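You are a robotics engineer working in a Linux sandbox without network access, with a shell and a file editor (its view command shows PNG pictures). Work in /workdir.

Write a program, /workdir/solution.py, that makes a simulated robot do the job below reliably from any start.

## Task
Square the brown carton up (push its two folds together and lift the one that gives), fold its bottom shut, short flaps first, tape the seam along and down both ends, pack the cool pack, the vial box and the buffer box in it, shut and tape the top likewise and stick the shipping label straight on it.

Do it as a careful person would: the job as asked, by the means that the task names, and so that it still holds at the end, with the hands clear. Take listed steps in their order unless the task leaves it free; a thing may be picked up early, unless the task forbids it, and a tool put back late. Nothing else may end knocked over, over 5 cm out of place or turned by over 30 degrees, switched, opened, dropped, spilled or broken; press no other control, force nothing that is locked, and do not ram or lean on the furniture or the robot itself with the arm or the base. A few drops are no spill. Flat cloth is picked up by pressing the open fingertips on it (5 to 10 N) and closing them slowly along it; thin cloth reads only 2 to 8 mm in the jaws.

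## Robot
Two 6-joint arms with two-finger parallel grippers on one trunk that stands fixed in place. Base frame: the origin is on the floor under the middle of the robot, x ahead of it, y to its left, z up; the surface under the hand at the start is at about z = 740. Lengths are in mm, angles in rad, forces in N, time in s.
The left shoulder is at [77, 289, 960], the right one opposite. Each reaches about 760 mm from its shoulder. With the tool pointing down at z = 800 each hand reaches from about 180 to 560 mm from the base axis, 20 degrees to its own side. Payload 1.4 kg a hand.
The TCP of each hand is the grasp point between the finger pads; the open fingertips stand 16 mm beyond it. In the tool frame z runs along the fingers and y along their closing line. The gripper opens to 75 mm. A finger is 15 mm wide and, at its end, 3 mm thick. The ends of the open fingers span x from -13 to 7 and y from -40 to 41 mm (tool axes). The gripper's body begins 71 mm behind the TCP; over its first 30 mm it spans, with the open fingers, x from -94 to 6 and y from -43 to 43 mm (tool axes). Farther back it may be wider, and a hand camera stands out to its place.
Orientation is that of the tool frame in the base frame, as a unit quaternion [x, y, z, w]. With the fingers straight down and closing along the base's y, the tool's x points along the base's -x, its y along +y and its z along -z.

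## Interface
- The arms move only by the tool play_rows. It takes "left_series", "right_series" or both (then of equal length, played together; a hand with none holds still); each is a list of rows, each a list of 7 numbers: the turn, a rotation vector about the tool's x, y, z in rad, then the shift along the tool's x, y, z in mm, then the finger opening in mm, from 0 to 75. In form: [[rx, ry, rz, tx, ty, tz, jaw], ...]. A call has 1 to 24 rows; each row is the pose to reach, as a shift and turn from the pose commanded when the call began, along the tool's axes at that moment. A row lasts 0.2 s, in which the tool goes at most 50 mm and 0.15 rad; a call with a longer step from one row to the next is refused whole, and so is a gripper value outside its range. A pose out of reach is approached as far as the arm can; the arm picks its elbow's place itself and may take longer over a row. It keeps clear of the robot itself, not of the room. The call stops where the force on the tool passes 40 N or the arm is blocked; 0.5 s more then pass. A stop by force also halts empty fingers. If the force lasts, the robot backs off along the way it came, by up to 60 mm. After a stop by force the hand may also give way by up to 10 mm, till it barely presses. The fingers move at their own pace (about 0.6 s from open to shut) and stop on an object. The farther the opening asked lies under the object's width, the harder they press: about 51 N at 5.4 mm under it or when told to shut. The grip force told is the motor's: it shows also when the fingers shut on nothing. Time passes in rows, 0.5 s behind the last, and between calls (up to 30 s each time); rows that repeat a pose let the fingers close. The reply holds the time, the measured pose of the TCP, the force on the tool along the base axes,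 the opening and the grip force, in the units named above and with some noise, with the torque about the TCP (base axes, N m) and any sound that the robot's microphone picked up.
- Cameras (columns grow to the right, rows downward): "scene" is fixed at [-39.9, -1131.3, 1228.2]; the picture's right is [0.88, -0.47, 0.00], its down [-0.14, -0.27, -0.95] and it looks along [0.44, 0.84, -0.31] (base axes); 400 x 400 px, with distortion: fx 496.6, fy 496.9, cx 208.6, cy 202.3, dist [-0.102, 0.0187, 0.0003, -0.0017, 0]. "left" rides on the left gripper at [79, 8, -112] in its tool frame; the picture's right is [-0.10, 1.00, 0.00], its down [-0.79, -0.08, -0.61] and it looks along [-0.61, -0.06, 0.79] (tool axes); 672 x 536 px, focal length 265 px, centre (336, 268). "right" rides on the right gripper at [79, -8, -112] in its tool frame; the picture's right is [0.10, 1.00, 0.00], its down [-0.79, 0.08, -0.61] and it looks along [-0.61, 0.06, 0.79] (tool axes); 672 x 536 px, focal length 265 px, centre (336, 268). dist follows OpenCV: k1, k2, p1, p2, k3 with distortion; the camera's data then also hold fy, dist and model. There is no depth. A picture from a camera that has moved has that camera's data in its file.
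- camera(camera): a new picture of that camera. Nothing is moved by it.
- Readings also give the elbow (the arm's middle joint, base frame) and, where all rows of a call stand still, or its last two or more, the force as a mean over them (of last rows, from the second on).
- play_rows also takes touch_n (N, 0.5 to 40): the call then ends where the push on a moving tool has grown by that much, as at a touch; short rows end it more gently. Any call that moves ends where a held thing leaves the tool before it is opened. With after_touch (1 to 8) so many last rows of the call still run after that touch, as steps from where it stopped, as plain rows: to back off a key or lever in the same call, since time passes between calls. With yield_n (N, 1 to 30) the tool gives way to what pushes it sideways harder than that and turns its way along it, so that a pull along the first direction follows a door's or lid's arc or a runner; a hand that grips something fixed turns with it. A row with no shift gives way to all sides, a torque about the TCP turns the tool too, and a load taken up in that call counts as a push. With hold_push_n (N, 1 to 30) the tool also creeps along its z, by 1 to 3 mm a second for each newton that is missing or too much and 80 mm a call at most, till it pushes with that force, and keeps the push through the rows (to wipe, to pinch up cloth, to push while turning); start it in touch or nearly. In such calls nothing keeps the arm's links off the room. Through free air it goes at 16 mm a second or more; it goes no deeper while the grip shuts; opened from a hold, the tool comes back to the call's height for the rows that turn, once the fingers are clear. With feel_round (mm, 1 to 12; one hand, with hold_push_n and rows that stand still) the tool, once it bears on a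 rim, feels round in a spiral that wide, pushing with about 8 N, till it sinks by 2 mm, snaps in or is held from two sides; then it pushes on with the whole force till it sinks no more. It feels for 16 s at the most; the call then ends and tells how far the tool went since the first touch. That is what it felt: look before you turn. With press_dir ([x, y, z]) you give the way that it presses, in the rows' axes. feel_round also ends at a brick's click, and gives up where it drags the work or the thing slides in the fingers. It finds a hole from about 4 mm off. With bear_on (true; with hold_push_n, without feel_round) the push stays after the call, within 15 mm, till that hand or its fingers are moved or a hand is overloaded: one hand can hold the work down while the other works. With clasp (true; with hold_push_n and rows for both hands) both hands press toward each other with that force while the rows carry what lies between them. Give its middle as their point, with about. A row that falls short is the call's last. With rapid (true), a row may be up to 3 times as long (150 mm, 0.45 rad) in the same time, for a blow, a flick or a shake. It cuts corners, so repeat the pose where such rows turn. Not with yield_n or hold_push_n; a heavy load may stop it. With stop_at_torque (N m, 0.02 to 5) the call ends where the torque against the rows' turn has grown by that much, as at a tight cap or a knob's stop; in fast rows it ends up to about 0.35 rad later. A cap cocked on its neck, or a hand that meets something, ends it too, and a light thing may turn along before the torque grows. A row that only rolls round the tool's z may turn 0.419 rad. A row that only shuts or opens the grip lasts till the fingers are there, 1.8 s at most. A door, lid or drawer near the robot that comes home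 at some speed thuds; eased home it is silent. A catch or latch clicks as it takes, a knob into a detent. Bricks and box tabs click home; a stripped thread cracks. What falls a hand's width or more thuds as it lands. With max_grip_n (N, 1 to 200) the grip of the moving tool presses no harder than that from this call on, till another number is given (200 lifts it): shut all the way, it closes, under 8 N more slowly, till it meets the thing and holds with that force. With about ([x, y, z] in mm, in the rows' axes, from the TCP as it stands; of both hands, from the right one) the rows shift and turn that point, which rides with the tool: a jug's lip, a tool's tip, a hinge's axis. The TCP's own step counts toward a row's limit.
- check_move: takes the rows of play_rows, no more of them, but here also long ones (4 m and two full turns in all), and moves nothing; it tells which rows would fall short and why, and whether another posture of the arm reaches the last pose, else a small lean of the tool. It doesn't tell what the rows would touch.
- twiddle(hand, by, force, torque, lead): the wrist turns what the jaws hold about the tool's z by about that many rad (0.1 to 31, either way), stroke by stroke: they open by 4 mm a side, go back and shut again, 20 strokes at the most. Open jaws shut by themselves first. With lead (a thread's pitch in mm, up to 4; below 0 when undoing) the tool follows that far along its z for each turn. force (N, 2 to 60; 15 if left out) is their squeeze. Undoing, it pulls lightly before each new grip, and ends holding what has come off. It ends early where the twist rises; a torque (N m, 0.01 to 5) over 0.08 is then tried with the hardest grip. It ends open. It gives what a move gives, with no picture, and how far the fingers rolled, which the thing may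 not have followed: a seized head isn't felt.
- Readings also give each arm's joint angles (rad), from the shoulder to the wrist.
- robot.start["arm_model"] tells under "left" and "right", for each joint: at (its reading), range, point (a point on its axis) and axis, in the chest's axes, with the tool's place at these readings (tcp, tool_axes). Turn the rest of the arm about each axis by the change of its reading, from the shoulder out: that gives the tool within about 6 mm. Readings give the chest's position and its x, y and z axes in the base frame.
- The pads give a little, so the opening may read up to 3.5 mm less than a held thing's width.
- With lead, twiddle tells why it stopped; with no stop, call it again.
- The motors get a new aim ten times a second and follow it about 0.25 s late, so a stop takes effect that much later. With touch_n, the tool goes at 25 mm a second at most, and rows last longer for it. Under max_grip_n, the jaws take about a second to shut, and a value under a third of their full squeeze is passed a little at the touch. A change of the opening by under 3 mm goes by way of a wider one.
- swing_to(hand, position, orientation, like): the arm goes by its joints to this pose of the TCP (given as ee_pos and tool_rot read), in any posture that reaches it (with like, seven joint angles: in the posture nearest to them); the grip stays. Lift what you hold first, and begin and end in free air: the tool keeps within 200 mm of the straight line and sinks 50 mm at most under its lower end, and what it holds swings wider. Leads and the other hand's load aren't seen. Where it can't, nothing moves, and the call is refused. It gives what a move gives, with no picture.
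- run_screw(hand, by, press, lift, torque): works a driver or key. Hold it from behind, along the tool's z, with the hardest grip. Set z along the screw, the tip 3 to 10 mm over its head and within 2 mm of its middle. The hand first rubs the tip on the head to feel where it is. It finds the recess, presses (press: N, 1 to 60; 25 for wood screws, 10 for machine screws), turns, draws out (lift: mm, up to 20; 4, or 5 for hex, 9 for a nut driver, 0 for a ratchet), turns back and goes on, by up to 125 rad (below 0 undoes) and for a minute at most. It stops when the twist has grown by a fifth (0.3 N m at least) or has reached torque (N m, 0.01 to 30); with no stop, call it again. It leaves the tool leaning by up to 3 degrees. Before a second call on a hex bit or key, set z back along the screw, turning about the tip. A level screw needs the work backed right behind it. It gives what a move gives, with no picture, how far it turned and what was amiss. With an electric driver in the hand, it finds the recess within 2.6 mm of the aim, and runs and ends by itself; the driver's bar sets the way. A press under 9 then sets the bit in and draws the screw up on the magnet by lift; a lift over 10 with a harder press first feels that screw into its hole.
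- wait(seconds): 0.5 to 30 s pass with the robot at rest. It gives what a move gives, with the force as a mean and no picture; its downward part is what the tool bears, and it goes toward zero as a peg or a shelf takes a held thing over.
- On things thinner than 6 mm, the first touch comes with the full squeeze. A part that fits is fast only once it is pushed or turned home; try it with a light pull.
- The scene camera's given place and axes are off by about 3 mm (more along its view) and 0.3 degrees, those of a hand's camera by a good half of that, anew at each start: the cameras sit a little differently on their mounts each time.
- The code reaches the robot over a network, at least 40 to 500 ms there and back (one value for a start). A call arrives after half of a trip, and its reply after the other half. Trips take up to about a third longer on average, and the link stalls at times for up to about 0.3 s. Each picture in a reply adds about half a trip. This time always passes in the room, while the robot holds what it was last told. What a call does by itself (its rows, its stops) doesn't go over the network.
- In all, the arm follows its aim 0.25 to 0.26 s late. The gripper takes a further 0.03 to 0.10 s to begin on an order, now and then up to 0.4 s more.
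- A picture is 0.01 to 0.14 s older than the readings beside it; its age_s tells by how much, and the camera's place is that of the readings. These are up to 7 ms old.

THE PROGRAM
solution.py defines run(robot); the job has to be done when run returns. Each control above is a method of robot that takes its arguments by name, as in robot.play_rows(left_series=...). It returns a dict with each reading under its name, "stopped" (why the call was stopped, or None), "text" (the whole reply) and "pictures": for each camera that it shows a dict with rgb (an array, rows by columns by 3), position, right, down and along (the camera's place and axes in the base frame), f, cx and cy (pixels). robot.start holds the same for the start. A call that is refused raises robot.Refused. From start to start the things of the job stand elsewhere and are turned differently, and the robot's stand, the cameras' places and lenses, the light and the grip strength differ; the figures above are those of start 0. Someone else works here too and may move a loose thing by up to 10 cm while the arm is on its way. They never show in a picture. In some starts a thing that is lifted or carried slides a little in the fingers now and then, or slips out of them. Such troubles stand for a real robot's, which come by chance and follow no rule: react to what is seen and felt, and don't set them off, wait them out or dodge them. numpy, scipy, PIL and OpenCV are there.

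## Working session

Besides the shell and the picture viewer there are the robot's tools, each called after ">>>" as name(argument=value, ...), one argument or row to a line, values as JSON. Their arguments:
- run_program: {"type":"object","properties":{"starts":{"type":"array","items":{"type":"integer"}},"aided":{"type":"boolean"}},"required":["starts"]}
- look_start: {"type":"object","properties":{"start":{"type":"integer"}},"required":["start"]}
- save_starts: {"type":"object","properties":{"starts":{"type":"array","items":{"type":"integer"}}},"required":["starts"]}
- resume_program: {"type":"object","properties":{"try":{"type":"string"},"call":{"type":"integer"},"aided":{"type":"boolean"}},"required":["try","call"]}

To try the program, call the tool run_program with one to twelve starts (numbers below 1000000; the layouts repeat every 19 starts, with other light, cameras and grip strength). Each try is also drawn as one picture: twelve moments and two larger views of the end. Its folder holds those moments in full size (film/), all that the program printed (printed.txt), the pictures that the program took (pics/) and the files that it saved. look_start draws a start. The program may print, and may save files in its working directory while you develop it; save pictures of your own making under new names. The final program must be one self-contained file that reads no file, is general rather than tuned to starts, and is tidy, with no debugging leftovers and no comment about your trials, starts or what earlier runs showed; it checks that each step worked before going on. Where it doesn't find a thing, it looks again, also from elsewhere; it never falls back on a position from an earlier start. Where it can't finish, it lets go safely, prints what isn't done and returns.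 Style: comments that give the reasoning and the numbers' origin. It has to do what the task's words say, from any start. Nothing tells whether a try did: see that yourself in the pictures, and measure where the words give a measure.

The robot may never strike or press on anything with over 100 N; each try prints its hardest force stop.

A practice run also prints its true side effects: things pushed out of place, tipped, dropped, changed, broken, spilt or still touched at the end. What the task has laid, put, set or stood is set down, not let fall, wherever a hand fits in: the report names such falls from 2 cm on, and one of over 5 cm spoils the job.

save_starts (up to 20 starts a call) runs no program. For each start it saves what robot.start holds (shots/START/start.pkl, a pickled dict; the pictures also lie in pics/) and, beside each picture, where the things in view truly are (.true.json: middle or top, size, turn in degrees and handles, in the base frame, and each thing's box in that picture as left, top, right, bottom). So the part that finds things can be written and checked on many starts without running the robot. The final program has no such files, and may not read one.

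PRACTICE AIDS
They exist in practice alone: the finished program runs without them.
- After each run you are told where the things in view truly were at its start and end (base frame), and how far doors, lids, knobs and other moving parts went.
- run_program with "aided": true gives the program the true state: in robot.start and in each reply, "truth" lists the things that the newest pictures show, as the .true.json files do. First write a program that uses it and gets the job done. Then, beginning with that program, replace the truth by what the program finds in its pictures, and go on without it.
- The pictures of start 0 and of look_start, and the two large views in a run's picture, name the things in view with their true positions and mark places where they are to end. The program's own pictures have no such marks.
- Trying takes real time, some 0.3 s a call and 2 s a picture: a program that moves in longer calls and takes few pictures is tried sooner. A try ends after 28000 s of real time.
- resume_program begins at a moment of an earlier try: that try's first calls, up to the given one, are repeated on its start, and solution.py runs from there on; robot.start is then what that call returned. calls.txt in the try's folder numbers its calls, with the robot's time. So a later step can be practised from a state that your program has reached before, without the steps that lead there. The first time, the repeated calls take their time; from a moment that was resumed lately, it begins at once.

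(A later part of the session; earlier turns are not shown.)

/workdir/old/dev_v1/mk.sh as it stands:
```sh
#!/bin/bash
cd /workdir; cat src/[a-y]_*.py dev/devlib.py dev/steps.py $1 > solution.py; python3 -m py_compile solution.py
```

```bash
cd /workdir && cat src/a_motion.py src/b_room.py
```

```text
import copy
import functools
import itertools

import cv2
import numpy as np
from scipy import linalg, ndimage, sparse
from scipy.spatial.distance import cdist
from scipy.spatial.transform import Rotation

# ------------------------------------------------------------------ geometry

TABLE = 740.0
X, Y, Z = np.eye(3)
SIDE = {'left': 1.0, 'right': -1.0}
OTHER = {'left': 'right', 'right': 'left'}


class Failed(Exception):
    """A step did not work and cannot be mended where it stands."""


def vec(*values):
    return np.array(values, float)


def unit(v):
    v = np.asarray(v, float)
    return v / (np.sqrt((v * v).sum(axis=-1, keepdims=True)) + 1e-12)


def cross(a, b):
    """Like np.cross, but quicker on few vectors."""
    a, b = np.asarray(a, float).T, np.asarray(b, float).T
    return np.array([a[1] * b[2] - a[2] * b[1], a[2] * b[0] - a[0] * b[2], a[0] * b[1] - a[1] * b[0]]).T


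def rx(a):
    c, s = np.cos(a), np.sin(a)
    return np.array([[1, 0, 0], [0, c, -s], [0, s, c]])


def ry(a):
    c, s = np.cos(a), np.sin(a)
    return np.array([[c, 0, s], [0, 1, 0], [-s, 0, c]])


def rz(a):
    c, s = np.cos(a), np.sin(a)
    return np.array([[c, -s, 0], [s, c, 0], [0, 0, 1]])


def rot(v):
    return cv2.Rodrigues(np.asarray(v, float))[0]


def rotvec(R):
    return Rotation.from_matrix(R).as_rotvec()


def wrap(a, period=2 * np.pi):
    return (a + period / 2) % period - period / 2


rad, deg = np.radians, np.degrees


class Pose:
    """A rigid frame: origin p, axes in the columns of R."""

    def __init__(self, p=(0, 0, 0), R=np.eye(3)):
        self.p, self.R = np.array(p, float), np.array(R, float)

    def __matmul__(self, other):
        if isinstance(other, Pose):
            return Pose(self.p + self.R @ other.p, self.R @ other.R)
        return self.p + np.asarray(other, float) @ self.R.T

    def __add__(self, shift):
        return Pose(self.p + shift, self.R)

    def __sub__(self, shift):
        return Pose(self.p - shift, self.R)

    def inv(self):
        return Pose(-self.R.T @ self.p, self.R.T)

    def turned(self, turn, about):
        Q = rot(turn)
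        return Pose(about + Q @ (self.p - about), Q @ self.R)

    def toward(self, other, t):
        return Pose(self.p + t * (other.p - self.p), rot(t * rotvec(other.R @ self.R.T)) @ self.R)

    def gap(self, other):
        return np.linalg.norm(self.p - other.p), np.linalg.norm(rotvec(other.R @ self.R.T))

    @property
    def yaw(self):
        return np.arctan2(self.R[1, 0], self.R[0, 0])


def axes(z, x):
    """Tool axes with the fingers along z and the camera's side as near to x as can be."""
    z = unit(z)
    y = unit(cross(z, x))
    return np.column_stack([cross(y, z), y, z])


DOWN = axes(-Z, -X)
TIP = vec(-3, 0, 16)    # the middle of the fingers' ends in the tool frame


def pointing(frame, place, turn, point=TIP):
    """The tool pose with the axes `turn` that has its `point` at a place; both are given in a frame."""
    return frame @ Pose(np.asarray(place, float) - turn @ point, turn)


def leaning(left=0.0, back=0.0):
    """Fingers down and the camera toward the robot, with the wrist leaned by so many degrees."""
    return ry(-rad(back)) @ rx(-rad(left)) @ DOWN


def outward(side, lean):
    """Fingers down and the camera to one side, with the wrist leaned that way."""
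    return rx(-side * rad(lean)) @ axes(-Z, side * Y)

# ---------------------------------------------------------------- kinematics
# Link lengths and joint ranges are those of robot.start["arm_model"] with all joints turned
# back to zero. Its third joint is fixed and left out here.

Q_LOW = vec(-2.583, -1.535, 0.035, -1.535, 0.035, -2.059)
Q_HIGH = vec(3.019, 2.059, 3.054, 1.535, 3.106, 2.059)
WRIST_TO_TCP = vec(44, 0, 166.3)


def arm_base(hand):
    return vec(60, 300 * SIDE[hand], 960)


def chain(hand, q):
    """Shoulder, elbow, wrist pitch joint and wrist centre, and the pose of the TCP."""
    s = SIDE[hand]
    R = rz(-s * q[0])
    points = [arm_base(hand) + 20 * R[:, 0]]
    for angle, link in zip(q[1:4], ((0, 0, 264), (-60, 0, 245), (0, 0, 74))):
        R = R @ ry(angle)
        points.append(points[-1] + R @ link)
    R = R @ rx(-s * q[4]) @ ry(q[5]) @ rx(s * np.pi / 2)
    return points, Pose(points[-1] + R @ WRIST_TO_TCP, R)


def forward(hand, q):
    return chain(hand, q)[1]


def inverse(hand, pose):
    """Joint angles in the elbow-up posture, or None where the pose is too far away."""
    s = SIDE[hand]
    w = pose.p - pose.R @ WRIST_TO_TCP - arm_base(hand)
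    yaw = np.arctan2(w[1], w[0])
    M = rz(-yaw) @ pose.R @ rx(-s * np.pi / 2)
    pitch = np.arctan2(-s * M[0, 1], -s * M[2, 1])
    x, z = np.hypot(w[0], w[1]) - 20 - 74 * np.sin(pitch), w[2] - 74 * np.cos(pitch)
    upper, fore = 264.0, np.hypot(60, 245)
    c = (x * x + z * z - upper ** 2 - fore ** 2) / (2 * upper * fore)
    if abs(c) > 1:
        return None
    bend = np.arccos(c)
    shoulder = np.arctan2(x, z) - np.arctan2(fore * np.sin(bend), upper + fore * c)
    elbow = bend + np.arctan2(60, 245)
    return vec(-s * yaw, shoulder, elbow, wrap(pitch - shoulder - elbow),
               np.arccos(np.clip(M[1, 1], -1, 1)), np.arctan2(-s * M[1, 0], s * M[1, 2]))


def joint_room(q):
    """How far (rad) the posture is from a joint's limit or from the stretched elbow."""
    if q is None:
        return -1.0
    return min((q - Q_LOW).min(), (Q_HIGH - q).min(), (q[2] - 0.24) / 2)


def joint_lines(hand, q):
    """The joints' axes, a point on each, and the pose of the TCP."""
    s = SIDE[hand]
    points, tcp = chain(hand, q)
    plane = rz(-s * q[0])
    return (np.array([-s * Z] + [plane[:, 1]] * 3 + [-s * (plane @ ry(q[1:4].sum()))[:, 0], -s * tcp.R[:, 2]]),
            np.array([arm_base(hand)] + points + [points[3]]), tcp)


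def load_torque(hand, q, point, force):
    """Joint torques (N m) that a force (N) at a point of the tool frame makes."""
    directions, origins, tcp = joint_lines(hand, q)
    return cross(directions, tcp @ point - origins) @ force / 1000


def gravity_torque(hand, q):
    """Rough joint torques from the arm's own weight; the calibration fits their scale."""
    directions, origins, tcp = joint_lines(hand, q)
    kilograms = vec(0, 1.2, 1.0, 0.45, 0.4, 0.7)    # of the link beyond each joint
    centres = np.vstack([origins[0], (origins[1:3] + origins[2:4]) / 2, origins[4], origins[4] + 30 * tcp.R[:, 2], tcp @ (-40, 0, -85)])
    levers = np.triu(np.tile(kilograms, (6, 1)))
    return -9.81 * cross(directions, levers @ centres - levers.sum(axis=1)[:, None] * origins)[:, 2] / 1000


# Where a hand camera sits in its tool frame (the task's figures, to one more digit).
def camera_mount(hand):
    s = SIDE[hand]
    u, _, v = np.linalg.svd([[-0.0975 * s, -0.787, -0.6093], [0.9952, -0.077 * s, -0.0597 * s],
                             [0, -0.6122, 0.7907]])
    return Pose((79.2, 7.6 * s, -112.5), u @ v)


MOUNT = {hand: camera_mount(hand) for hand in SIDE}


class ArmErrors:
    """How the true arm differs from its readings, in mm and mrad: the turn and shift of the
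    camera on its mount and of the arm's foot, and for each joint an offset, a sag for each
    N m of weight, and a play toward the last motion and toward the weight."""

    def __init__(self, hand):
        self.hand, self.x = hand, np.zeros(36)

    def foot(self):
        return (Pose() + self.x[9:12]).turned(self.x[6:9] / 1000, arm_base(self.hand) + self.x[9:12])

    def slack(self, weight, lean):
        offset, sag, play, droop = self.x[12:].reshape(4, 6)
        return (offset + sag * weight + play * lean + droop * np.tanh(weight / 0.1)) / 1000

    def tool(self, q, lean, weight):
        return self.foot() @ forward(self.hand, q + self.slack(weight, lean))

    def mount(self):
        nominal = MOUNT[self.hand]
        return Pose(nominal.p + self.x[3:6], rot(self.x[:3] / 1000) @ nominal.R)


# -------------------------------------------------------------------- motion

# Each joint comes to rest this far (rad) short of its aim, from friction.
FRICTION = vec(4.0, 12.0, 12.0, 8.0, 7.5, 6.5) / 1000
# The joints' stiffness (N m / rad), from the force readings against the lag behind the aim.
# The force readings themselves are too rough, so forces are made by aiming beyond the contact.
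STIFFNESS = vec(80, 75, 80, 17, 13, 12)
OPEN = 75.0


class Arm:
    def __init__(self, hand, reply):
        self.hand, self.side, self.errors = hand, SIDE[hand], ArmErrors(hand)
        self.read(reply)
        self.aim = self.q.copy()        # joints of the commanded pose
        self.goal = self.q.copy()       # joints that the arm is meant to have
        self.lean = np.zeros(6)         # -1..1: the side on which each joint's friction is taken up
        self.trim = np.zeros(6)         # extra aim that took up the last of the way to this place
        self.push = np.zeros(6)         # extra aim with which the tool presses
        self.jaw = float(np.clip(self.width, 0, OPEN))
        self.white = np.ones(3)         # the bare table's colour in this hand's camera
        self.hold()

    def hold(self, thing=None, frame=None):
        """Notes what the hand holds, with its frame in the tool frame; or that it is empty."""
        self.thing, self.grasp = thing, frame
        self.held = placed(frame, thing.balls()) if thing else np.zeros((0, 4))

    def read(self, reply):
        self.q = np.delete(np.array(reply[f'{self.hand}_joint angles'], float), 2)
        self.width = float(reply[f'{self.hand}_width'])

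    def burden(self, q):
        """The joint torques from what the hand holds."""
        if not self.thing:
            return np.zeros(6)
        return load_torque(self.hand, q, self.grasp @ self.thing.balance, -self.thing.weight * Z)

    def weight(self, q):
        return gravity_torque(self.hand, q) + self.burden(q)

    def tool(self, q, lean=0.0):
        return self.errors.tool(q, lean, self.weight(q))

    def joints(self, pose):
        """The readings at which the tool truly has this pose."""
        q = inverse(self.hand, self.errors.foot().inv() @ pose)
        return None if q is None else q - self.errors.slack(self.weight(q), 0.0)

    def reach(self, pose):
        q = self.joints(pose)
        if joint_room(q) < 0:
            raise Failed(f'the {self.hand} arm does not reach {np.round(pose.p)}')
        return q

    @property
    def pose(self):
        return self.tool(self.q, self.lean)

    @property
    def meant(self):
        return self.tool(self.goal)

    def room(self, pose):
        return joint_room(self.joints(pose))

    def eased(self, pose, room=0.08):
        """The pose, with the wrist leaned toward the shoulder as far as reaching it needs."""
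        axis = unit(cross(pose.p - arm_base(self.hand), Z))
        for lean in rad(np.arange(0, 61, 4)):
            leaned = pose.turned(axis * lean, pose.p)
            if self.room(leaned) > room:
                return leaned
        return pose

    def carrying(self, frame):
        """The tool pose that puts the held thing at this frame."""
        return frame @ self.grasp.inv()

    def effort(self, q, force, at):
        """The extra aim with which the tool's point `at` exerts a force (N) without giving way."""
        return load_torque(self.hand, q, at, np.asarray(force, float)) / STIFFNESS

    def line(self, poses, step=30.0, turn=0.11):
        """Joint rows that take the tool straight from pose to pose."""
        rows, last = [], self.meant
        for pose in poses:
            far, angle = last.gap(pose)
            n = max(1, int(np.ceil(max(far / step, angle / turn) - 1e-6)))
            rows += [self.reach(last.toward(pose, t)) for t in np.arange(1, n + 1) / n]
            last = pose
        return rows


class Body:
    """Both arms, moved in true coordinates."""

    def __init__(self, robot):
        self.robot = robot
        self.arms = {hand: Arm(hand, robot.start) for hand in SIDE}
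        self.both = self.left, self.right = tuple(self.arms.values())
        self.things = {}                # what stands on the table, by name
        self.heard = []                 # the sounds since the list was last cleared

    def take(self, reply):
        for arm in self.both:
            arm.read(reply)
        if reply.get('heard'):
            self.heard.append(str(reply['heard']))
        return reply

    def anchor(self):
        """The commanded poses are not among the readings, so command the present ones anew."""
        for arm in self.both:
            pose = forward(arm.hand, arm.q)
            try:
                self.take(self.robot.swing_to(
                    hand=arm.hand, position=pose.p.tolist(), like=np.insert(arm.q, 2, 0).tolist(),
                    orientation=Rotation.from_matrix(pose.R).as_quat().tolist()))
            except self.robot.Refused:
                pass                    # a stop leaves the command near the readings anyway
            arm.aim = inverse(arm.hand, pose)
            arm.goal, arm.lean, arm.trim, arm.push = arm.aim.copy(), np.zeros(6), np.zeros(6), np.zeros(6)

    def play(self, paths, jaws=None, pushes=None, **options):
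        """Plays joint rows ({arm: rows}) together. jaws gives an arm's opening and pushes its
        effort, as one value or one for each row. Raises Failed if the robot stops."""
        count = max(len(rows) for rows in paths.values())

        def per_row(values, dims):
            values = np.array(values, float)
            values = values[None] if values.ndim < dims else values
            at = np.linspace(0, len(values) - 1, count) if len(values) > 1 else np.zeros(count)
            low = np.floor(at).astype(int)
            part = (at - low).reshape((-1,) + (1,) * (dims - 1))
            return values[low] * (1 - part) + values[np.minimum(low + 1, len(values) - 1)] * part

        plans = {}
        for arm, rows in paths.items():
            lean, last, plan = arm.lean, arm.goal, [np.r_[arm.aim, arm.goal, arm.lean, arm.push, arm.jaw]]
            for goal, push, jaw in zip(per_row(rows, 2), per_row((pushes or {}).get(arm, arm.push), 2),
                                       per_row((jaws or {}).get(arm, arm.jaw), 1)):
                lean = np.clip(lean + (goal - last) / 0.002, -1, 1)
                aim = goal + FRICTION * lean + arm.trim + push - arm.burden(goal) / STIFFNESS
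                plan.append(np.r_[np.clip(aim, Q_LOW + 0.002, Q_HIGH - 0.002), goal, lean, push, jaw])
                last = goal
            plans[arm] = np.array(plan)

        # Split any row that would pass the limits of 50 mm and 0.15 rad.
        steps = {arm: [] for arm in plans}
        for i in range(count):
            gaps = [forward(arm.hand, plan[i, :6]).gap(forward(arm.hand, plan[i + 1, :6]))
                    for arm, plan in plans.items()]
            n = int(np.max(np.array(gaps) / (46, 0.138))) + 1
            for arm, plan in plans.items():
                part = np.linspace(plan[i], plan[i + 1], n + 1)[1:]
                part[:, 24] = plan[i + 1, 24]
                steps[arm] += list(part)

        total = len(next(iter(steps.values())))
        for part in np.array_split(np.arange(total), -(-total // 24)):
            series = {}
            for arm in plans:
                start = forward(arm.hand, arm.aim).inv()
                rows = [(start @ forward(arm.hand, steps[arm][i][:6]), steps[arm][i][24]) for i in part]
                series[arm.hand + '_series'] = [[*map(float, rotvec(pose.R)), *map(float, pose.p), float(jaw)]
                                                for pose, jaw in rows]
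            reply = self.take(self.robot.play_rows(**series, **options))
            for arm in plans:
                last = steps[arm][part[-1]]
                arm.aim, arm.goal, arm.lean, arm.push = last[:24].reshape(4, 6).copy()
                arm.jaw = last[24]
            why = reply['stopped'] or next((key for key in reply if 'out of reach' in key), None)
            if why:
                self.anchor()
                raise Failed(f'the move was stopped: {why}')

    def move(self, ways, step=30.0, jaws=None):
        """Takes hands straight through poses ({arm: poses}), pressing on nothing."""
        self.play({arm: arm.line(poses, step) for arm, poses in ways.items()}, jaws, {arm: np.zeros(6) for arm in ways})

    def fingers(self, arm, jaw, rows=3, **options):
        self.play({arm: [arm.goal] * rows}, {arm: jaw}, **options)

    def settle(self, *arms, within=1.2, tries=3):
        """In free air: take up what friction and load have left of the way to the goal."""
        for _ in range(tries):
            off = [arm for arm in arms if max(arm.pose.gap(arm.meant) / vec(within, within / 120)) > 1]
            if not off:
                return
            for arm in off:
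                miss = arm.goal - arm.q
                lean = np.where(np.abs(miss) > 0.0015, np.sign(miss), arm.lean)
                # No more than friction and weight can explain, in case the hand is not free after all.
                arm.trim = np.clip(arm.trim + np.where(lean * arm.lean > 0.5, miss, 0.5 * miss), -0.04, 0.04)
                arm.lean = lean
            self.play({arm: [arm.goal] * 2 for arm in off})

    def press(self, plans, jaws=None):
        """Takes hands through poses while they exert forces. plans gives for each arm a point of
        its tool and a list of (pose, force), one for each row."""
        paths = {arm: [arm.reach(pose) for pose, _ in rows] for arm, (_, rows) in plans.items()}
        self.play(paths, jaws, {arm: [arm.effort(q, force, point) for q, (_, force) in zip(paths[arm], rows)]
                                for arm, (point, rows) in plans.items()})

    def follow(self, plans, extra):
        """Like press, but every three rows it adds half of the level force that the lag shows
        to be missing, up to 4 N. `extra` keeps that force for each arm."""
        for first in range(0, len(next(iter(plans.values()))[1]), 3):
            self.press({arm: (point, [(pose, force + extra[arm]) for pose, force in rows[first:first + 3]])
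                        for arm, (point, rows) in plans.items()})
            for arm, (point, _) in plans.items():
                torques = np.array([load_torque(arm.hand, arm.q, point, way) for way in (X, Y)])
                lag = (arm.meant @ point - arm.pose @ point)[:2]
                force = extra[arm] + 0.5 * np.r_[np.linalg.solve(1000 * (torques / STIFFNESS) @ torques.T, lag), 0]
                extra[arm] = force * min(1, 4 / (np.linalg.norm(force) + 1e-9))


# ----------------------------------------------------------------- clearance

def finger_corners(jaw, side):
    """A finger is a pyramid: 16 x 3 mm at its end, 96 x 33 mm at its root, 82 mm farther back."""
    return np.array([(x, side * (jaw / 2 + y), z) for z, back, thick in ((16, -10, 3), (-66, -90, 33))
                     for x in (back, 6) for y in (0, thick)], float)


def corners(low, high):
    return np.array(list(itertools.product(*zip(low, high))), float)


def balls_along(a, b, radius):
    count = int(np.linalg.norm(b - a) / 30) + 2
    return np.append(a, radius) + np.arange(count)[:, None] * np.append(b - a, 0) / (count - 1)


@functools.lru_cache(maxsize=100)
def hand_balls(jaw):
    """Balls (x, y, z, radius) in the tool frame that cover fingers, rails, housing and camera."""
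    ends = np.vstack([finger_corners(jaw, side).reshape(2, 4, 3).transpose(1, 0, 2) for side in (-1, 1)])
    rails = [balls_along(vec(x, -40, -78), vec(x, 40, -78), 12) for x in (-80, -42, -4)]
    return np.vstack([balls_along(tip, root, 1) for tip, root in ends] + rails + [
        balls_along(vec(-44, 0, -110), vec(-44, 0, -175), 35), balls_along(vec(0, 0, -135), vec(55, 0, -135), 13),
        [(84, 0, -122, 31)]])


def placed(pose, balls):
    return np.hstack([pose @ balls[:, :3], balls[:, 3:]])


def link_balls(hand, q):
    """Balls that cover the upper arm, the forearm, the wrist and the motor that stands out of it."""
    (shoulder, elbow, pitch, wrist), _ = chain(hand, q)
    plane = rz(-SIDE[hand] * q[0])
    knee = pitch - 245 * (plane @ ry(q[1] + q[2]))[:, 2]
    motor = wrist - 60 * (plane @ ry(q[1:4].sum()))[:, 0]
    return np.vstack([balls_along(shoulder, elbow, 42), balls_along(elbow, knee, 45), balls_along(knee, pitch, 36),
                      balls_along(pitch, wrist, 40), [(*motor, 36)]])


def arm_balls(arm, q, jaw=None):
    """The arm at these readings, with what it holds."""
    hand = np.vstack([hand_balls(arm.jaw if jaw is None else jaw), arm.held])
    return np.vstack([placed(arm.errors.foot(), link_balls(arm.hand, q)), placed(arm.tool(q), hand)])


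def ball_gap(a, b):
    return (cdist(a[:, :3], b[:, :3]) - a[:, 3:] - b[:, 3]).min()


class Block:
    """An obstacle between two corners given in its own frame, widened in x and y by a rounded rim."""

    def __init__(self, frame, low, high, rim=0.0):
        self.frame, self.low, self.high, self.rim = frame, vec(*low), vec(*high), rim

    def gaps(self, balls):
        def joined(a, b):       # the signed distance from a corner, given those from its two faces
            return np.hypot(np.maximum(a, 0), np.maximum(b, 0)) + np.minimum(np.maximum(a, b), 0)
        points = (balls[:, :3] - self.frame.p) @ self.frame.R
        x, y, z = np.maximum(self.low - points, points - self.high).T
        return joined(joined(x, y) - self.rim, z) - balls[:, 3]

    def gap(self, balls):
        return self.gaps(balls).min()

    def balls(self):
        """Points along its lower and upper edges."""
        ring = np.array([self.low, (self.high[0], *self.low[1:]), (*self.high[:2], self.low[2]), (self.low[0], self.high[1], self.low[2])])
        points = []
        for k, (a, b) in enumerate(zip(ring, np.roll(ring, -1, axis=0))):
            out = rz(k * np.pi / 2) @ -Y * self.rim
            points += list(np.linspace(a, b, int(np.linalg.norm(b - a) / 22) + 2) + out)
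            points += [b + rz(turn) @ out for turn in rad((22, 45, 68)) if self.rim]
        points = np.vstack([points, np.array(points) + Z * (self.high[2] - self.low[2])])
        return np.c_[self.frame @ points, np.zeros(len(points))]


TABLE_TOP = Block(Pose(), (140, -2000, 0), (2000, 2000, TABLE))
PLATFORM = Block(Pose(), (-100, -380, 855), (130, 380, 893))
# Till the table has been surveyed: things up to 90 mm high anywhere, and a leaflet that leans
# back by 28 degrees from a line 520 mm ahead.
UNSEEN = {'things': Block(Pose(), (140, -2000, 0), (2000, 2000, TABLE + 90)),
          'leaflet': Block(Pose((520, 0, TABLE), ry(rad(28))), (0, -2000, -100), (500, 2000, 330))}


def gap_to(things, balls):
    return min((thing.gap(balls) for thing in things), default=1000.0)


def clearance(body, arm, q, jaw=None):
    """The least gap (mm) to the table, the things on it and the robot's other parts. The
    robot's own guard stops an arm about 30 mm before this model of the other one."""
    balls, other = arm_balls(arm, q, jaw), body.arms[OTHER[arm.hand]]
    return min(gap_to([TABLE_TOP, PLATFORM, *body.things.values()], balls[4:]),
               ball_gap(balls, arm_balls(other, other.goal)) - 30)


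def rest_pose(hand):
    return Pose((330, 420 * SIDE[hand], 1020), ry(-rad(28)) @ DOWN)


def route(body, arm, pose, jaw=None, margin=20.0):
    """Joint rows to a pose through free air: direct, or by way of raised poses. Near its ends
    the way may be as tight as the ends themselves."""
    start, end = arm.goal, arm.reach(pose)
    jaw = max(arm.jaw, jaw or 0)

    def raised(q, rise):
        return arm.joints(arm.eased(arm.tool(q) + rise * Z))

    def ways():
        yield []
        for rise in (50, 110, 190):
            yield from ([raised(end, rise)], [raised(start, rise)], [raised(start, rise), raised(end, rise)])
        rest = arm.joints(rest_pose(arm.hand))
        yield from ([rest], [raised(start, 100), rest, raised(end, 100)])

    tight = [clearance(body, arm, q, jaw) - 3 for q in (start, end)]
    best = -np.inf, None
    for way in ways():
        if all(joint_room(q) > 0.02 for q in way):
            stops = [start] + way + [end]
            path = np.vstack([np.linspace(a, b, int(np.abs(b - a).max() / 0.1) + 2)[1:] for a, b in zip(stops, stops[1:])])
            spare = min(clearance(body, arm, q, jaw)
                        - min(margin, tight[0] + 40 * np.abs(q - start).max(), tight[1] + 40 * np.abs(q - end).max())
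                        for q in path)
            best = max(best, (spare, path), key=lambda option: option[0])
            if spare >= 0:
                break
    if best[0] < -0.75 * margin:
        raise Failed(f'the {arm.hand} arm finds no free way to {np.round(pose.p)}')
    return list(best[1])


def travel(body, poses, jaw=None):
    """Takes hands through free air to poses ({arm: pose}): together where their ways keep apart,
    else in turn, first the one whose goal is freer of the other."""
    def play(paths):
        for arm in paths:
            arm.trim = np.zeros(6)
        body.play(paths, None if jaw is None else {arm: jaw for arm in paths}, {arm: np.zeros(6) for arm in paths})

    if len(poses) == 2:
        try:
            paths = {arm: route(body, arm, pose, jaw) for arm, pose in poses.items()}
            if all(ball_gap(*[arm_balls(arm, rows[round(t * (len(rows) - 1))], OPEN) for arm, rows in paths.items()]) > 45
                   for t in np.linspace(0.1, 1, 10)):
                return play(paths)
        except Failed:
            pass
    for arm in sorted(poses, key=lambda arm: -clearance(body, arm, arm.reach(poses[arm]), jaw)):
        play({arm: route(body, arm, poses[arm], jaw)})


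def rest(body, *arms):
    travel(body, {arm: rest_pose(arm.hand) for arm in arms})
```

```bash
cd /workdir && (timeout 500 python3 dev/dry.py 7 2>&1 | tail -30); cat dev/harness.py; cat dev/mk.sh
```

```text
7 The carton is packed, taped and labelled.
   sim 1161 calls 520 cpu 25 [388.   0. 740.]


# ================================================================ DEV HARNESS
import pickle, os, sys, time, glob, types, traceback
cv2.setNumThreads(1)
np.set_printoptions(precision=1,suppress=True,linewidth=200)
_m=sys.modules['sol']=types.ModuleType('sol')
for _k,_v in list(globals().items()):
    if isinstance(_v,type) and _v.__module__==Pose.__module__ and _k!='Pose' and _v.__module__!='builtins' or _k in('Shape','Flat','Box','Item','Gun','Label','Block','Ground','Plan','Arm','ArmErrors','View'): _v.__module__='sol'; setattr(_m,_k,_v)
Pose.__module__='sol'; _m.Pose=Pose
D=types.SimpleNamespace(n=0,t=0,truth={},fresh={},views=[],states={},step=0,body=None,plan=None,log=None,depth=0,calls=[],stop=None)
def note(*a):
    if D.log: print(f'#{D.n} t{D.t:.0f}','  '*D.depth,*a,file=D.log,flush=True)
class Spy:
    def __init__(s,robot): s.r=robot; s.start=robot.start; s.Refused=robot.Refused; s.see(robot.start)
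    def see(s,r):
        D.t=r.get('t',D.t)
        for t in r.get('truth') or []: D.truth[t['name']]=t; D.fresh[t['name']]=D.n
        if 'left_joint angles' in r: D.key=(round(r['t'],1),*r['left_joint angles'])
        else: D.key=None
    def __getattr__(s,name):
        def f(**k):
            r=getattr(s.r,name)(**k); D.n+=1; s.see(r)
            if name!='camera':
                D.calls.append((D.n,{a:b for a,b in r.items() if a not in('pictures','truth','text')},{a.hand:(a.goal.copy(),a.push.copy()) for a in D.body.both}))
                if r.get('heard'): note('heard',r['heard'])
                if r.get('stopped'): note('STOPPED',r['stopped'])
            return r
        return f
def keep():
    b=D.body
    if D.key and D.plan and not any(a.push.any() for a in b.both):
        D.states[D.key]=pickle.dumps(dict(n=D.n,step=D.step,arms=b.arms,things=b.things,plan={k:v for k,v in vars(D.plan).items() if k not in('ground','zone')},truth=D.truth))
def dump():
    pickle.dump(D.states,open('states.pkl','wb')); pickle.dump(D.views,open('views.pkl','wb')); pickle.dump(D.calls,open('calls.pkl','wb'))
    if D.plan: pickle.dump((D.plan.ground.room.astype(np.float16),D.plan.zone),open('plan.pkl','wb'))
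def tpose(t,z=None): return Pose((*t['centre'][:2],t['centre'][2] if z is None else z),rz(rad(t.get('yaw',0))))
def flat_truth(T):
    if 'brown carton' in T: t=T['brown carton']; return Pose((*t['centre'][:2],TABLE),rz(rad(t['yaw']+90)))
    for k,off in (('left',35),('back',-150),('right',-185)):
        w=T.get(f'brown carton {k} wall')
        if w: Q=rz(np.arctan2(-w['axis'][1],-w['axis'][0])); return Pose(vec(*w['centre'][:2],TABLE)-Q@(0,off,0),Q)
def off(s,T=None):
    T=T or D.truth
    if s is None: return 'none'
    o='%s %.1f° s%.2f'%(s.frame.p[:2],deg(s.frame.yaw),s.support)
    try:
        if isinstance(s,Box):
            o=s.stance+' '+o+' sk %.1f fl %s'%(deg(s.x[4]),deg(s.x[5:]).round())
            l,r=(vec(*T[f'brown carton {k} wall']['centre']) for k in('left','right')); d=l-r
            o+=' | err %s %.1f° walls %s'%(s.middle.p-(l+r)/2,deg(wrap(s.frame.yaw-np.arctan2(d[1],d[0])+np.pi/2,np.pi)),T['brown carton left wall']['now'])
            for e in('bottom','top'): o+=' '+e[0]+' '+','.join('%d'%T[f'brown carton {k} {e} flap']['now'] for k in('left','right','front','back'))
            return o
        if isinstance(s,Flat): F,per=flat_truth(T),2*np.pi
        elif isinstance(s,Gun): F,per=tpose(T['red tape gun']),2*np.pi
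        elif isinstance(s,Label): F,per=tpose(T['shipping label'])@Pose(R=rz(np.pi/2)),np.pi
        else: F,per=tpose(T[s.name]),np.pi
        return o+' | err %s %.1f°'%(s.frame.p[:2]-F.p[:2],deg(wrap(s.frame.yaw-F.yaw,per)))
    except (KeyError,AttributeError): return o
def brief(x):
    if isinstance(x,Arm): return x.hand
    if isinstance(x,Pose): return '%s@%.0f'%(x.p.round(),deg(x.yaw))
    if isinstance(x,Shape): return off(x)
    if isinstance(x,(str,bool,int,float,np.bool_)): return str(x)
    if isinstance(x,np.ndarray) and x.size<8: return str(x)
    if isinstance(x,tuple) and x and isinstance(x[0],Shape): return off(x[0])
    return ''
def traced(name,args=True,save=False):
    f=globals()[name]
    def g(*a,**k):
        if save: keep()
        if args: note('>',name,*[brief(x) for x in a if not isinstance(x,Shape)])
        if D.stop==name: raise SystemExit
        D.depth+=1; n=D.n
        try: r=f(*a,**k)
        finally: D.depth-=1
        if brief(r): note('=',name,*([] if args else [x for x in a if isinstance(x,str)]+[f'(from {n})']),brief(r))
        return r
    globals()[name]=g
for _k in 'pick put haul drag push_folds_together raise_walls bend_again clasp steer fold_short_flaps fold_long_flaps hold_down tape_half lay_in peel stick smooth search let_go review'.split(): traced(_k,save=True)
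for _k in 'refind measure taped_halves seen_inside stuck_label'.split(): traced(_k,False,True)
_gauge=gauge_gun
def gauge_gun(b):
    g=b.right.grasp; _gauge(b); t=D.truth.get('red tape gun')
    note('gauge',(g.inv()@b.right.grasp).p,t and ((b.right.pose@b.right.grasp).inv()@t['centre']-(0,0,29),t['tilt']),b.right.width)
_snap=snap_view
def snap_view(body,arm):
    v=_snap(body,arm); D.views.append(dict(n=D.n,hand=arm.hand,f=v.f,q=v.q,lean=v.lean,weight=v.weight,hidden=cv2.imencode('.png',np.uint8(v.hidden))[1],x=arm.errors.x,white=arm.white,truth={k:t for k,t in D.truth.items() if D.fresh.get(k)==D.n},things=pickle.dumps(body.things))); return v
_attempt=attempt
def attempt(body,step,*a):
    def traced_step(*a):
        try: return step(*a)
        except (Failed,body.robot.Refused) as e: note('FAILED',e,' < '.join(f'{f.name}:{f.lineno}' for f in traceback.extract_tb(e.__traceback__)[::-1] if f.name not in('g','traced_step'))); raise
    D.step=step.__name__; note('STEP',D.step); keep()
    if D.stop==D.step: raise SystemExit
    r=_attempt(body,traced_step,*a)
    if D.step=='survey' and r[0]:
        D.plan=r[1]; note('places',D.plan.places['stilts'].p,brief(D.plan.places['flat']))
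        for k,s in body.things.items():
            if isinstance(s,Shape): note(k,off(s))
    dump(); return r
_run=run; _Body=Body; _survey=survey
def resume(robot,body):
    for f in sorted(glob.glob('/workdir/runs/*/states.pkl'),key=os.path.getmtime,reverse=True):
        try: S=pickle.load(open(f,'rb'))
        except Exception: continue
        if D.key in S: break
    else: raise RuntimeError('no state')
    S=pickle.loads(S[D.key]); D.n=S['n']; D.truth=S['truth']|D.truth
    for h,a in body.arms.items(): vars(a).update(vars(S['arms'][h]))
    body.things=S['things']; plan=Plan.__new__(Plan); vars(plan).update(S['plan']); plan.ground=Ground.__new__(Ground); plan.ground.grid=whole_table()
    room,plan.zone=pickle.load(open(f.replace('states','plan'),'rb')); plan.ground.room=room.astype(np.float32); D.plan=plan
    return S['step']
def run(robot):
    global Body,survey
    D.log=open('log.txt','w'); spy=Spy(robot); t0=time.time(); body=D.body=_Body(spy); Body=lambda r:body
    try:
        if D.t>0:
            step=resume(robot,body); names=[s.__name__ for _,s in STEPS]
            if 'custom' in globals(): return custom(body,D.plan)
            del STEPS[:names.index(step) if step in names else len(names)]
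            def survey(body): return D.plan
        _run(spy)
    except SystemExit: print('dev stop')
    except Exception: traceback.print_exc(); note(traceback.format_exc())
    finally: keep(); dump(); import resource; note('end real %.0f cpu %.0f rss %.0f'%(time.time()-t0,time.process_time(),resource.getrusage(0).ru_maxrss/1e3))
#!/bin/bash
cd /workdir; cat src/*.py dev/harness.py $1 > solution.py; python3 -m py_compile solution.py
```

```bash
cd /workdir && cat src/c_sight.py src/d_shapes.py
```

```text
# ------------------------------------------------------------------ pictures

WIDE, HIGH = 672, 536
CENTRE = vec(WIDE - 1, HIGH - 1) / 2


def least(*images):
    return functools.reduce(np.minimum, images)


# Colours as r = log(red / green), b = log(blue / green) and v = log(green), less those of the
# bare table in the same camera, which takes out the light's cast. Cardboard is at r, b =
# (0.18, -0.22), tape (0.38, -0.65), the gun's red (1.0, 0), the cool pack (-0.55, 0.52), the
# buffer box (0.08, -0.6), the vial box's stripe (0.3, 0.65), white and grey (-0.03, 0.08).
COLOURS = {
    'card': (lambda r, b, v: least((r - b - 0.1) / 0.2, (b + 4 * r + 0.05) / 0.3, (0.1 - b) / 0.2), (1, 0, -1)),
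    'tape': (lambda r, b, v: least((r - b - 0.42) / 0.2, (-b - 0.2) / 0.15, (r - 0.15) / 0.1), (1, 0, -1.5)),
    'red': (lambda r, b, v: least((r + 0.7 * b - 0.15) / 0.3, (r - b - 0.1) / 0.3), (0.5, -1, 0.5)),
    'blue': (lambda r, b, v: least((b - r - 0.3) / 0.4, (-r - 0.05) / 0.2), (-1, 0, 1)),
    'yellow': (lambda r, b, v: least((-b - 0.2) / 0.2, (-b - 3 * r - 0.02) / 0.15), (-1, 2, -1)),
    'yellow or dark': (lambda r, b, v: np.maximum(least((-b - 0.2) / 0.2, (-b - 3 * r - 0.02) / 0.15),
                                                  least((-v - 0.9) / 0.3, (0.15 - r) / 0.1, (r + 0.25) / 0.1)), (0, 0, -1)),
    'purple': (lambda r, b, v: least((b - 0.22) / 0.2, (r - 0.02) / 0.1), (0.5, -1, 0.5)),
    'white': (lambda r, b, v: least((b - r - 0.02) / 0.07, (r + 0.25) / 0.1), (-1, 0, 1)),
    'paper': (lambda r, b, v: least((b - r - 0.02) / 0.07, (v + 0.8) / 0.4), (-0.6, 0, 1)),
    'dark': (lambda r, b, v: least((-v - 0.8) / 0.4, (0.35 - r + b) / 0.2), (0, -1, 0)),
    'table': (lambda r, b, v: least((0.09 - np.abs(r - b - 0.02)) / 0.04, (v + 1.3) / 0.3), (1, 0, -1)),
    'smooth': (lambda r, b, v: (0.035 - cv2.dilate(np.abs(cv2.GaussianBlur(v, (0, 0), 1) - cv2.GaussianBlur(v, (0, 0), 3)),
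                                                   np.ones((9, 9)))) / 0.015, (0, 0, 0)),
}


class View:
    """A hand camera's picture. Its pose is worked out from the arm's readings anew each time,
    so that it gains from a later calibration."""

    def __init__(self, body, arm, picture):
        self.arm, self.rgb, self.f = arm, np.asarray(picture['rgb']), float(picture['f'])
        u, _, v = np.linalg.svd(np.column_stack([picture['right'], picture['down'], picture['along']]))
        self.q = inverse(arm.hand, Pose(picture['position'], u @ v) @ MOUNT[arm.hand].inv())
        self.lean, self.weight = arm.lean.copy(), arm.weight(self.q)
        self.tones = {}
        self.update()
        self.hidden = self.robot_mask(body)

    def update(self):
        self.tool = self.arm.errors.tool(self.q, self.lean, self.weight)
        self.pose = self.tool @ self.arm.errors.mount()

    def project(self, points, pose=None):
        pose = pose or self.pose
        local = (points - pose.p) @ pose.R
        return local[..., :2] / np.maximum(local[..., 2:], 5) * self.f + CENTRE

    def depth(self, points):
        return (points - self.pose.p) @ self.pose.R[:, 2]

    def rays(self, pixels):
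        return unit(np.c_[(pixels - CENTRE) / self.f, np.ones(len(pixels))])

    def robot_mask(self, body):
        mask = np.zeros((HIGH, WIDE), np.uint8)
        jaw = self.arm.width
        parts = [finger_corners(jaw, -1), finger_corners(jaw, 1), corners((-94, -45, -101), (3, 45, -72))]
        parts += [corners((-92, -jaw / 2 - 26, -78), (0, jaw / 2 + 26, -68)), corners((-80, -34, -160), (-6, 34, -100))]
        for part in parts:
            cv2.fillConvexPoly(mask, cv2.convexHull(self.project(self.tool @ part).astype(np.int32)), 1)
        other = body.arms[OTHER[self.arm.hand]]
        balls = np.vstack([arm_balls(other, other.q), link_balls(self.arm.hand, self.q)[:-5]])
        balls = balls[self.depth(balls[:, :3]) > balls[:, 3] + 20]
        for ball, (u, v) in zip(balls, self.project(balls[:, :3])):
            size = self.f * max(ball[3], 14) * np.linalg.norm(ball[:3] - self.pose.p) / self.depth(ball[:3]) ** 2
            cv2.circle(mask, (int(u), int(v)), int(size), 1, -1)
        return cv2.dilate(mask, np.ones((9, 9))) > 0

    def tone(self, name):
        """Two images of a colour: how sure each pixel is to have it (0 to 255), and a contrast that
        is linear in the light, so that its steepest fall lies truly on the outline."""
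        if name not in self.tones:
            if len(self.tones) > 2:
                self.tones.clear()      # to spare memory
            red, green, blue = (cv2.GaussianBlur(np.float32(plane), (0, 0), 0.7) / float(white) + float(6 / white)
                                for plane, white in zip(cv2.split(self.rgb), self.arm.white))
            sure, mix = COLOURS[name]
            self.tones[name] = (np.uint8(255 * np.clip(sure(np.log(red / green), np.log(blue / green), np.log(green)), 0, 1)),
                                np.int16(2000 * (mix[0] * red + mix[1] * green + mix[2] * blue)))
        return self.tones[name]

    def sample(self, image, grid):
        """The image's values at the points of a plane's grid, and whether each of them is in sight."""
        local = self.pose.R.T @ np.column_stack([grid[0, 1] - grid[0, 0], grid[1, 0] - grid[0, 0], grid[0, 0] - self.pose.p])
        lens, size = np.array([[self.f, 0, CENTRE[0]], [0, self.f, CENTRE[1]], [0, 0, 1]]), grid.shape[1::-1]
        values, free = (cv2.warpPerspective(source, lens @ local, size, flags=cv2.WARP_INVERSE_MAP | cv2.INTER_LINEAR)
                        for source in (image, np.uint8(~self.hidden)))
        return values, (free > 0) & (np.add.outer(np.arange(size[1]) * local[2, 1] + local[2, 2], np.arange(size[0]) * local[2, 0]) > 20)


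def snap_view(body, arm):
    return View(body, arm, body.robot.camera(camera=arm.hand)['pictures'][arm.hand])


def aimed(arm, eye, target, roll=0.0, pixel=(336, 140)):
    """The tool pose with the camera at `eye` and the target at a pixel that the fingers leave free."""
    mount = arm.errors.mount()
    ray = mount.R @ unit((pixel[0] - 336, pixel[1] - 268, 265))
    sight = unit(np.subtract(target, eye))
    R = rot(sight * roll) @ axes(sight, -Z - 0.2 * X) @ axes(ray, X).T
    return Pose(eye - R @ mount.p, R)


def survey_poses(body, arm):
    """Views of the middle and of this arm's side of the table, with the joints spread as far
    as can be, since the calibration learns each joint's error from its changes."""
    chance = np.random.default_rng(0)
    chosen = []
    spots = [(420, -20)] * 6 + [(500, 60)] * 3 + [(440, 220)] * 2 + [(470, 360)] * 3 + [(380, 500)] * 2
    for x, y in spots:
        target, options = vec(x, y * SIDE[arm.hand], TABLE), []
        while len(options) < 14:
            eye = target + chance.uniform((-250, -280, 200), (60, 280, 360))
            pose = aimed(arm, eye, target, chance.uniform(-2, 2), chance.uniform((290, 110), (380, 170)))
            q = arm.joints(pose)
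            # With the upper arm leaning far back, the elbow would meet the robot's own body.
            if joint_room(q) > 0.2 and q[1] > -0.6 and clearance(body, arm, q, OPEN) > 30:
                options.append((min([np.linalg.norm(q - other) for other, _ in chosen], default=0), q, pose))
        chosen.append(max(options, key=lambda option: option[0])[1:])
    tour, here = [], arm.goal
    while chosen:
        here, pose = chosen.pop(int(np.argmin([np.abs(q - here).max() for q, _ in chosen])))
        tour.append(pose)
    return tour


def plane(frame, low, high, step=2.0):
    """A grid of points in a frame's xy plane."""
    x, y = np.meshgrid(np.arange(low[0], high[0], step), np.arange(low[1], high[1], step), indexing='ij')
    return frame @ np.dstack([x, y, np.zeros_like(x)])


def whole_table(height=0.0):
    return plane(Pose((0, 0, TABLE + height)), (130, -760), (800, 720))


def vote(views, colour, grid):
    """At each point of a grid, the share of the views that show the colour there (0 where none
    sees it). Near views count more."""
    total, count = np.zeros((2,) + grid.shape[:2], np.float32)
    for view in views:
        sure, seen = view.sample(view.tone(colour)[0], grid)
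        down, along = (np.float32(((line - view.pose.p) ** 2).sum(axis=1)) for line in (grid[:, 0], grid[0]))
        weight = seen / np.add.outer(down - down[0], along)
        total, count = total + sure * weight, count + weight
    return total / 255 / np.maximum(count, 1e-12)


def balance(arm, views):
    """Takes the table's colour in this camera from the brightest of what lies before the robot."""
    grid = plane(Pose((0, 0, TABLE)), (280, -500), (520, 280), 6)
    samples = [view.sample(view.rgb, grid) for view in views if view.arm is arm]
    light = np.vstack([colours[seen] for colours, seen in samples]) + 6.0
    low, high = np.percentile(light[:, 2], (65, 92))
    light = light[(light[:, 2] >= low) & (light[:, 2] <= high)]
    arm.white = np.median(light / light[:, 1:2], axis=0) * np.median(light[:, 1])


# -------------------------------------------------------------------- shapes

class Shape:
    """Convex solids of one colour whose place follows from the parameters x: x, y, yaw, the
    height over the nominal one, and any more that a kind of shape adds."""
    colour = 'card'
    enough = 0.6    # the share of its outline that has to be found
    blocks = None, []       # the bounds, and the parameters for which they were worked out

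    def __init__(self, frame, *more):
        self.x = np.r_[frame.p[:2], frame.yaw, 0.0, more]
        self.spread = np.r_[30, 30, 0.3, 0.3, [0.3] * len(more)]
        self.support = 0.0      # the share of its outline that the last fit found in the pictures

    @property
    def frame(self):
        return Pose((*self.x[:2], TABLE + self.x[3]), rz(self.x[2]))

    def parts(self):
        raise NotImplementedError

    def solids(self):
        frame = self.frame
        return [frame @ part for part in self.parts()]

    def slopes(self):
        """The derivatives of the solids' corners by each parameter."""
        here, other, slopes = np.vstack(self.solids()), copy.copy(self), []
        for step in np.eye(len(self.x)) / 1000:
            other.x = self.x + step
            slopes.append(1000 * (np.vstack(other.solids()) - here))
        return np.array(slopes)

    def bounds(self):
        """The room that it takes up, as the arguments of Blocks in its own frame."""
        points = np.vstack(self.parts())
        return [(points.min(axis=0), points.max(axis=0))]

    def gaps(self, balls):
        if not np.array_equal(self.x, self.blocks[0]):
            self.blocks = self.x.copy(), [Block(self.frame, *bound) for bound in self.bounds()]
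        return np.min([block.gaps(balls) for block in self.blocks[1]], axis=0)

    def gap(self, balls):
        return self.gaps(balls).min()

    def balls(self):
        return np.vstack([Block(Pose(), *bound).balls() for bound in self.bounds()])

    def moved(self, frame):
        other = copy.copy(self)
        other.x = np.r_[frame.p[:2], frame.yaw, frame.p[2] - TABLE, self.x[4:]]
        return other


# The carton: 220 x 150 x 101 mm inside, of 3.5 mm board. Its long flaps hinge 50.7 mm from the
# middle plane and its short ones 47 mm, so that they lie under the long ones; all are 76 mm long.
LONG, SHORT, BOARD, FLAP = 110.0, 75.0, 3.5, 75.8
LONG_HINGE, SHORT_HINGE = 50.7, 47.0
LEFT_FOLD, RIGHT_FOLD = 111.5, -261.5


class Flat(Shape):
    """The flat carton. Its frame lies under the long wall that rests on the table, with y
    toward the fold at that wall's end."""

    @property
    def middle(self):
        return self.frame @ Pose((0, -SHORT, 0))

    def parts(self):
        def panel(half, a, b):      # a, b: y and middle height of its two ends
            return np.array([(x, y, z + up) for x in (-half, half) for y, z in (a, b) for up in (-1.75, 1.75)])
        wall, long_end, short_end = LONG_HINGE, LONG_HINGE + FLAP, SHORT_HINGE + FLAP
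        return [panel(wall, (LEFT_FOLD, 3.5), (-40, 10.6)), panel(wall, (-40, 10.6), (RIGHT_FOLD, 9)),
                panel(long_end, (107, 1.75), (-107, 1.75)), panel(long_end, (-43, 10.6), (-257, 10.6)),
                panel(short_end, (107, 5.3), (-37, 10.4)), panel(short_end, (-113, 1.9), (-257, 7))]


class Box(Shape):
    """The squared carton, with y along it. More parameters: its skew, and the angles of the
    upper left, right, near and far flaps (0 upright, pi / 2 shut). It stands on its open lower
    flaps ('stilts'), on a shut end ('upright'), or lies on a long wall with the upper end
    toward the robot ('lying') or, with the far end shut, likewise ('lying shut')."""

    def __init__(self, frame, stance, flaps=(0, 0, 0, 0)):
        super().__init__(frame, 0.0, *flaps)
        self.stance = stance
        self.spread[4:] = 0.1, 0.15, 0.15, 0.15, 0.15

    def with_flaps(self, flaps):
        box = self.moved(self.frame)
        box.x[5:] = flaps
        return box

    def skewed(self, skew):
        """The lying carton, leaning by this angle on the same lower wall."""
        box = self.moved(self.frame @ Pose((0, SHORT * (np.sin(skew) - np.sin(self.x[4])), 0)))
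        box.x[4] = skew
        return box

    @property
    def middle(self):
        height = {'stilts': LONG_HINGE + FLAP, 'upright': LONG_HINGE + 1.5}.get(self.stance, SHORT * np.cos(self.x[4]) + BOARD)
        return self.frame + height * Z

    @property
    def lid(self):
        """The middle of the upper end, on the face of its shut flaps."""
        return self.middle + (LONG_HINGE + 3) * Z

    def parts(self):
        u, v = SHORT + BOARD, LONG + BOARD
        parts = [corners((-u, -v, -LONG_HINGE), (u, v, LONG_HINGE - 1))]
        ends = [(1, self.x[5:])] + [(-1, np.zeros(4))] * (self.stance in ('stilts', 'lying'))
        for up, angles in ends:
            for (out, reach, half, hinge), angle in zip(
                    ((Y, LONG, SHORT - 3, SHORT_HINGE), (-Y, LONG, SHORT - 3, SHORT_HINGE),
                     (-X, SHORT, LONG - 3, LONG_HINGE), (X, SHORT, LONG - 3, LONG_HINGE)), angles):
                along, face = up * np.cos(angle) * Z - np.sin(angle) * out, np.cos(angle) * out + up * np.sin(angle) * Z
                basis = np.array([along, face, cross(out, Z)])
                parts.append(reach * out + up * hinge * Z + corners((0, 0, -half), (FLAP, BOARD, half)) @ basis)
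        shear = np.array([[np.cos(self.x[4]), 0, 0], [np.sin(self.x[4]), 1, 0], [0, 0, 1]])
        turn = ry(-np.pi / 2) if self.stance.startswith('lying') else np.eye(3)
        return [part @ (turn @ shear).T + (self.middle.p - self.frame.p) for part in parts]


# Length, width and height as they lie at first; the colour of the outline and the one to search for.
ITEMS = {'cool pack': ((113, 55, 24), 'blue', 'blue'), 'vial box': ((105, 52, 40), 'white', 'purple'),
         'buffer box': ((85, 46, 36), 'yellow or dark', 'yellow')}


class Item(Shape):
    enough, weight, balance = 0.4, 1.0, np.zeros(3)

    def __init__(self, frame, name, size=None):
        super().__init__(frame)
        self.name, self.size, self.colour = name, vec(*(size or ITEMS[name][0])), ITEMS[name][1]
        self.width = self.size[1]

    def parts(self):
        return [corners(self.size * (-0.5, -0.5, 0), self.size * (0.5, 0.5, 1))]

    def bounds(self):
        # The cool pack's cap stands out of one of its ends by 9 mm.
        size = self.size + 18 * (self.size == 113)
        return [(size * (-0.5, -0.5, 0), size * (0.5, 0.5, 1))]


def drum(centre, radius, low, high):
    turn = np.arange(20) * np.pi / 10
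    return np.array([(centre[0] + radius * np.cos(a), centre[1] + radius * np.sin(a), z) for a in turn for z in (low, high)])


class Gun(Shape):
    """The red hub and handle of the tape gun as it lies on its side, with x from handle to roller."""
    colour = 'red'
    name, width = 'tape gun', 22.0
    HUB, ROLLER = vec(37, 8, 54), vec(143, -52, 29)
    weight, balance = 6.0, vec(15, -5, 25)      # N, from the arm's sag under it; and where that acts

    def parts(self):
        return [drum(self.HUB, 37, 53, 54), corners((-152, -27, 13), (-24, -9, 45))]

    def bounds(self):
        return [((37, 8, 0), (37, 8, 58), 55), ((-152, -28, 0), (-24, -7, 45)), ((-45, -25, 0), (0, 25, 5)),
                ((80, -45, 0), (115, 0, 54)), ((115, -64, 0), (155, -28, 54))]


class Label(Shape):
    """The label on its feeder; x runs along it from the end that stands free."""
    colour = 'paper'
    HEIGHT = 75.0

    def parts(self):
        return [corners((-57, -38, self.HEIGHT - 0.1), (57, 38, self.HEIGHT))]

    def bounds(self):
        return [((-34, -60, 0), (86, 60, self.HEIGHT)), ((-57, -38, self.HEIGHT - 3), (0, 38, self.HEIGHT))]


def outline(view, solids):
    """Points on the solids' common outline, each as a blend of two corners, with its outward normal."""
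    cover, found, first = np.zeros((HIGH, WIDE), np.uint8), [], 0
    for solid in solids:
        pixels, near = np.clip(view.project(solid), -9000, 9000), view.depth(solid) < 20
        hull = cv2.convexHull(pixels.astype(np.float32), returnPoints=False).ravel()
        cv2.fillConvexPoly(cover, np.round(pixels[hull] * 8).astype(np.int32), 1, shift=3)
        for a, b in zip(hull, np.roll(hull, -1)):
            count = min(int(np.linalg.norm(pixels[b] - pixels[a]) / 5 + 0.5), 60)
            if count and not (near[a] or near[b]):
                normal = unit(pixels[b] - pixels[a])[::-1] * (1, -1)
                found += [(first + a, first + b, (k + 0.5) / count, *normal) for k in range(count)]
        first += len(solid)
    found = np.reshape(found, (-1, 5))
    blend = np.zeros((len(found), first))
    blend[np.arange(len(found)), found[:, 0].astype(int)] = 1 - found[:, 2]
    blend[np.arange(len(found)), found[:, 1].astype(int)] = found[:, 2]
    pixels, normals = view.project(blend @ np.vstack(solids)), found[:, 3:]
    keep = ((pixels > 4) & (pixels < (WIDE - 5, HIGH - 5))).all(axis=1)
    for out, blocked in ((2.5, cover > 0), (0, view.hidden)):
        column, row = np.round(pixels[keep] + out * normals[keep]).astype(int).T
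        keep[keep] = ~blocked[row, column]
    return blend[keep], pixels[keep], normals[keep]


def outline_misses(view, shape, slopes, reach):
    """How far (pixels) the shape's outline lies beyond the colour's edge, where one is within
    reach; the derivatives of that by the parameters and by the view's turn and shift; and the
    number of outline points in sight."""
    solids = shape.solids()
    blend, pixels, normals = outline(view, solids)
    if not len(pixels):
        return np.zeros(0), np.zeros((0, len(shape.x))), np.zeros((0, 6)), 0
    steps = np.arange(-int(2 * reach) - 5, int(2 * reach) + 6) / 2
    lines = (pixels[:, None] + normals[:, None] * steps[:, None]).astype(np.float32)
    sure, contrast, hidden = (cv2.remap(image, lines, None, cv2.INTER_LINEAR, borderMode=cv2.BORDER_REPLICATE).astype(float)
                              for image in (*view.tone(shape.colour), view.hidden.view(np.uint8)))
    fall = np.maximum(contrast[:, 3:-7] - contrast[:, 7:-3], 0)
    real = (sure[:, :-10] - sure[:, 10:] > 115) & (hidden[:, :-10] + hidden[:, 10:] == 0)
    fall = fall * real
    best = (fall * np.exp(-(steps[5:-5] / reach) ** 2)).argmax(axis=1)
    around = fall * (np.abs(np.arange(fall.shape[1]) - best[:, None]) <= 3)
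    around = np.maximum(around - 0.5 * around.max(axis=1, keepdims=True), 0)
    found = around.sum(axis=1) > 0
    miss = -(around[found] @ steps[5:-5]) / around[found].sum(axis=1)

    points, normals = blend[found] @ np.vstack(solids), normals[found]
    local = (points - view.pose.p) @ view.pose.R
    by_point = np.c_[normals, -(normals * local[:, :2]).sum(axis=1) / local[:, 2]] @ view.pose.R.T * view.f / local[:, 2:]
    by_shape = (by_point * (blend[found] @ slopes)).sum(axis=2).T
    by_view = np.c_[np.cross(by_point, points - view.pose.p) / 1000, -by_point]
    return miss, by_shape, by_view, len(pixels)


def fit(shape, views, reaches=(24, 16, 10, 6, 4, 3, 3)):
    """Moves the shape onto its outline in the views, and notes how much of that it finds. Each
    view may be off by a little of its own: 2 mrad and 0.7 mm."""
    first, count = shape.x.copy(), len(shape.x)
    for reach in reaches:
        normal, gradient = np.diag(shape.spread ** -2.0), (shape.x - first) / shape.spread ** 2
        good, total, by_corner = 0, 0, shape.slopes()
        for view in views:
            miss, by_shape, by_view, seen = outline_misses(view, shape, by_corner, reach)
            weight = 0.5 / (1 + (2.5 * miss / reach) ** 2) / max(1, reach / 4)
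            slopes = np.c_[by_shape, by_view]
            both, pull = slopes.T @ (slopes * weight[:, None]), slopes.T @ (weight * miss)
            share = np.linalg.solve(both[count:, count:] + np.diag([1 / 4] * 3 + [2] * 3), both[count:, :count]).T
            normal += both[:count, :count] - share @ both[count:, :count]
            gradient += pull[:count] - share @ pull[count:]
            good, total = good + (np.abs(miss) < 2.5).sum(), total + seen
        shape.x -= np.linalg.solve(normal, gradient)
    shape.support = good / max(total, 25)
    return shape
```

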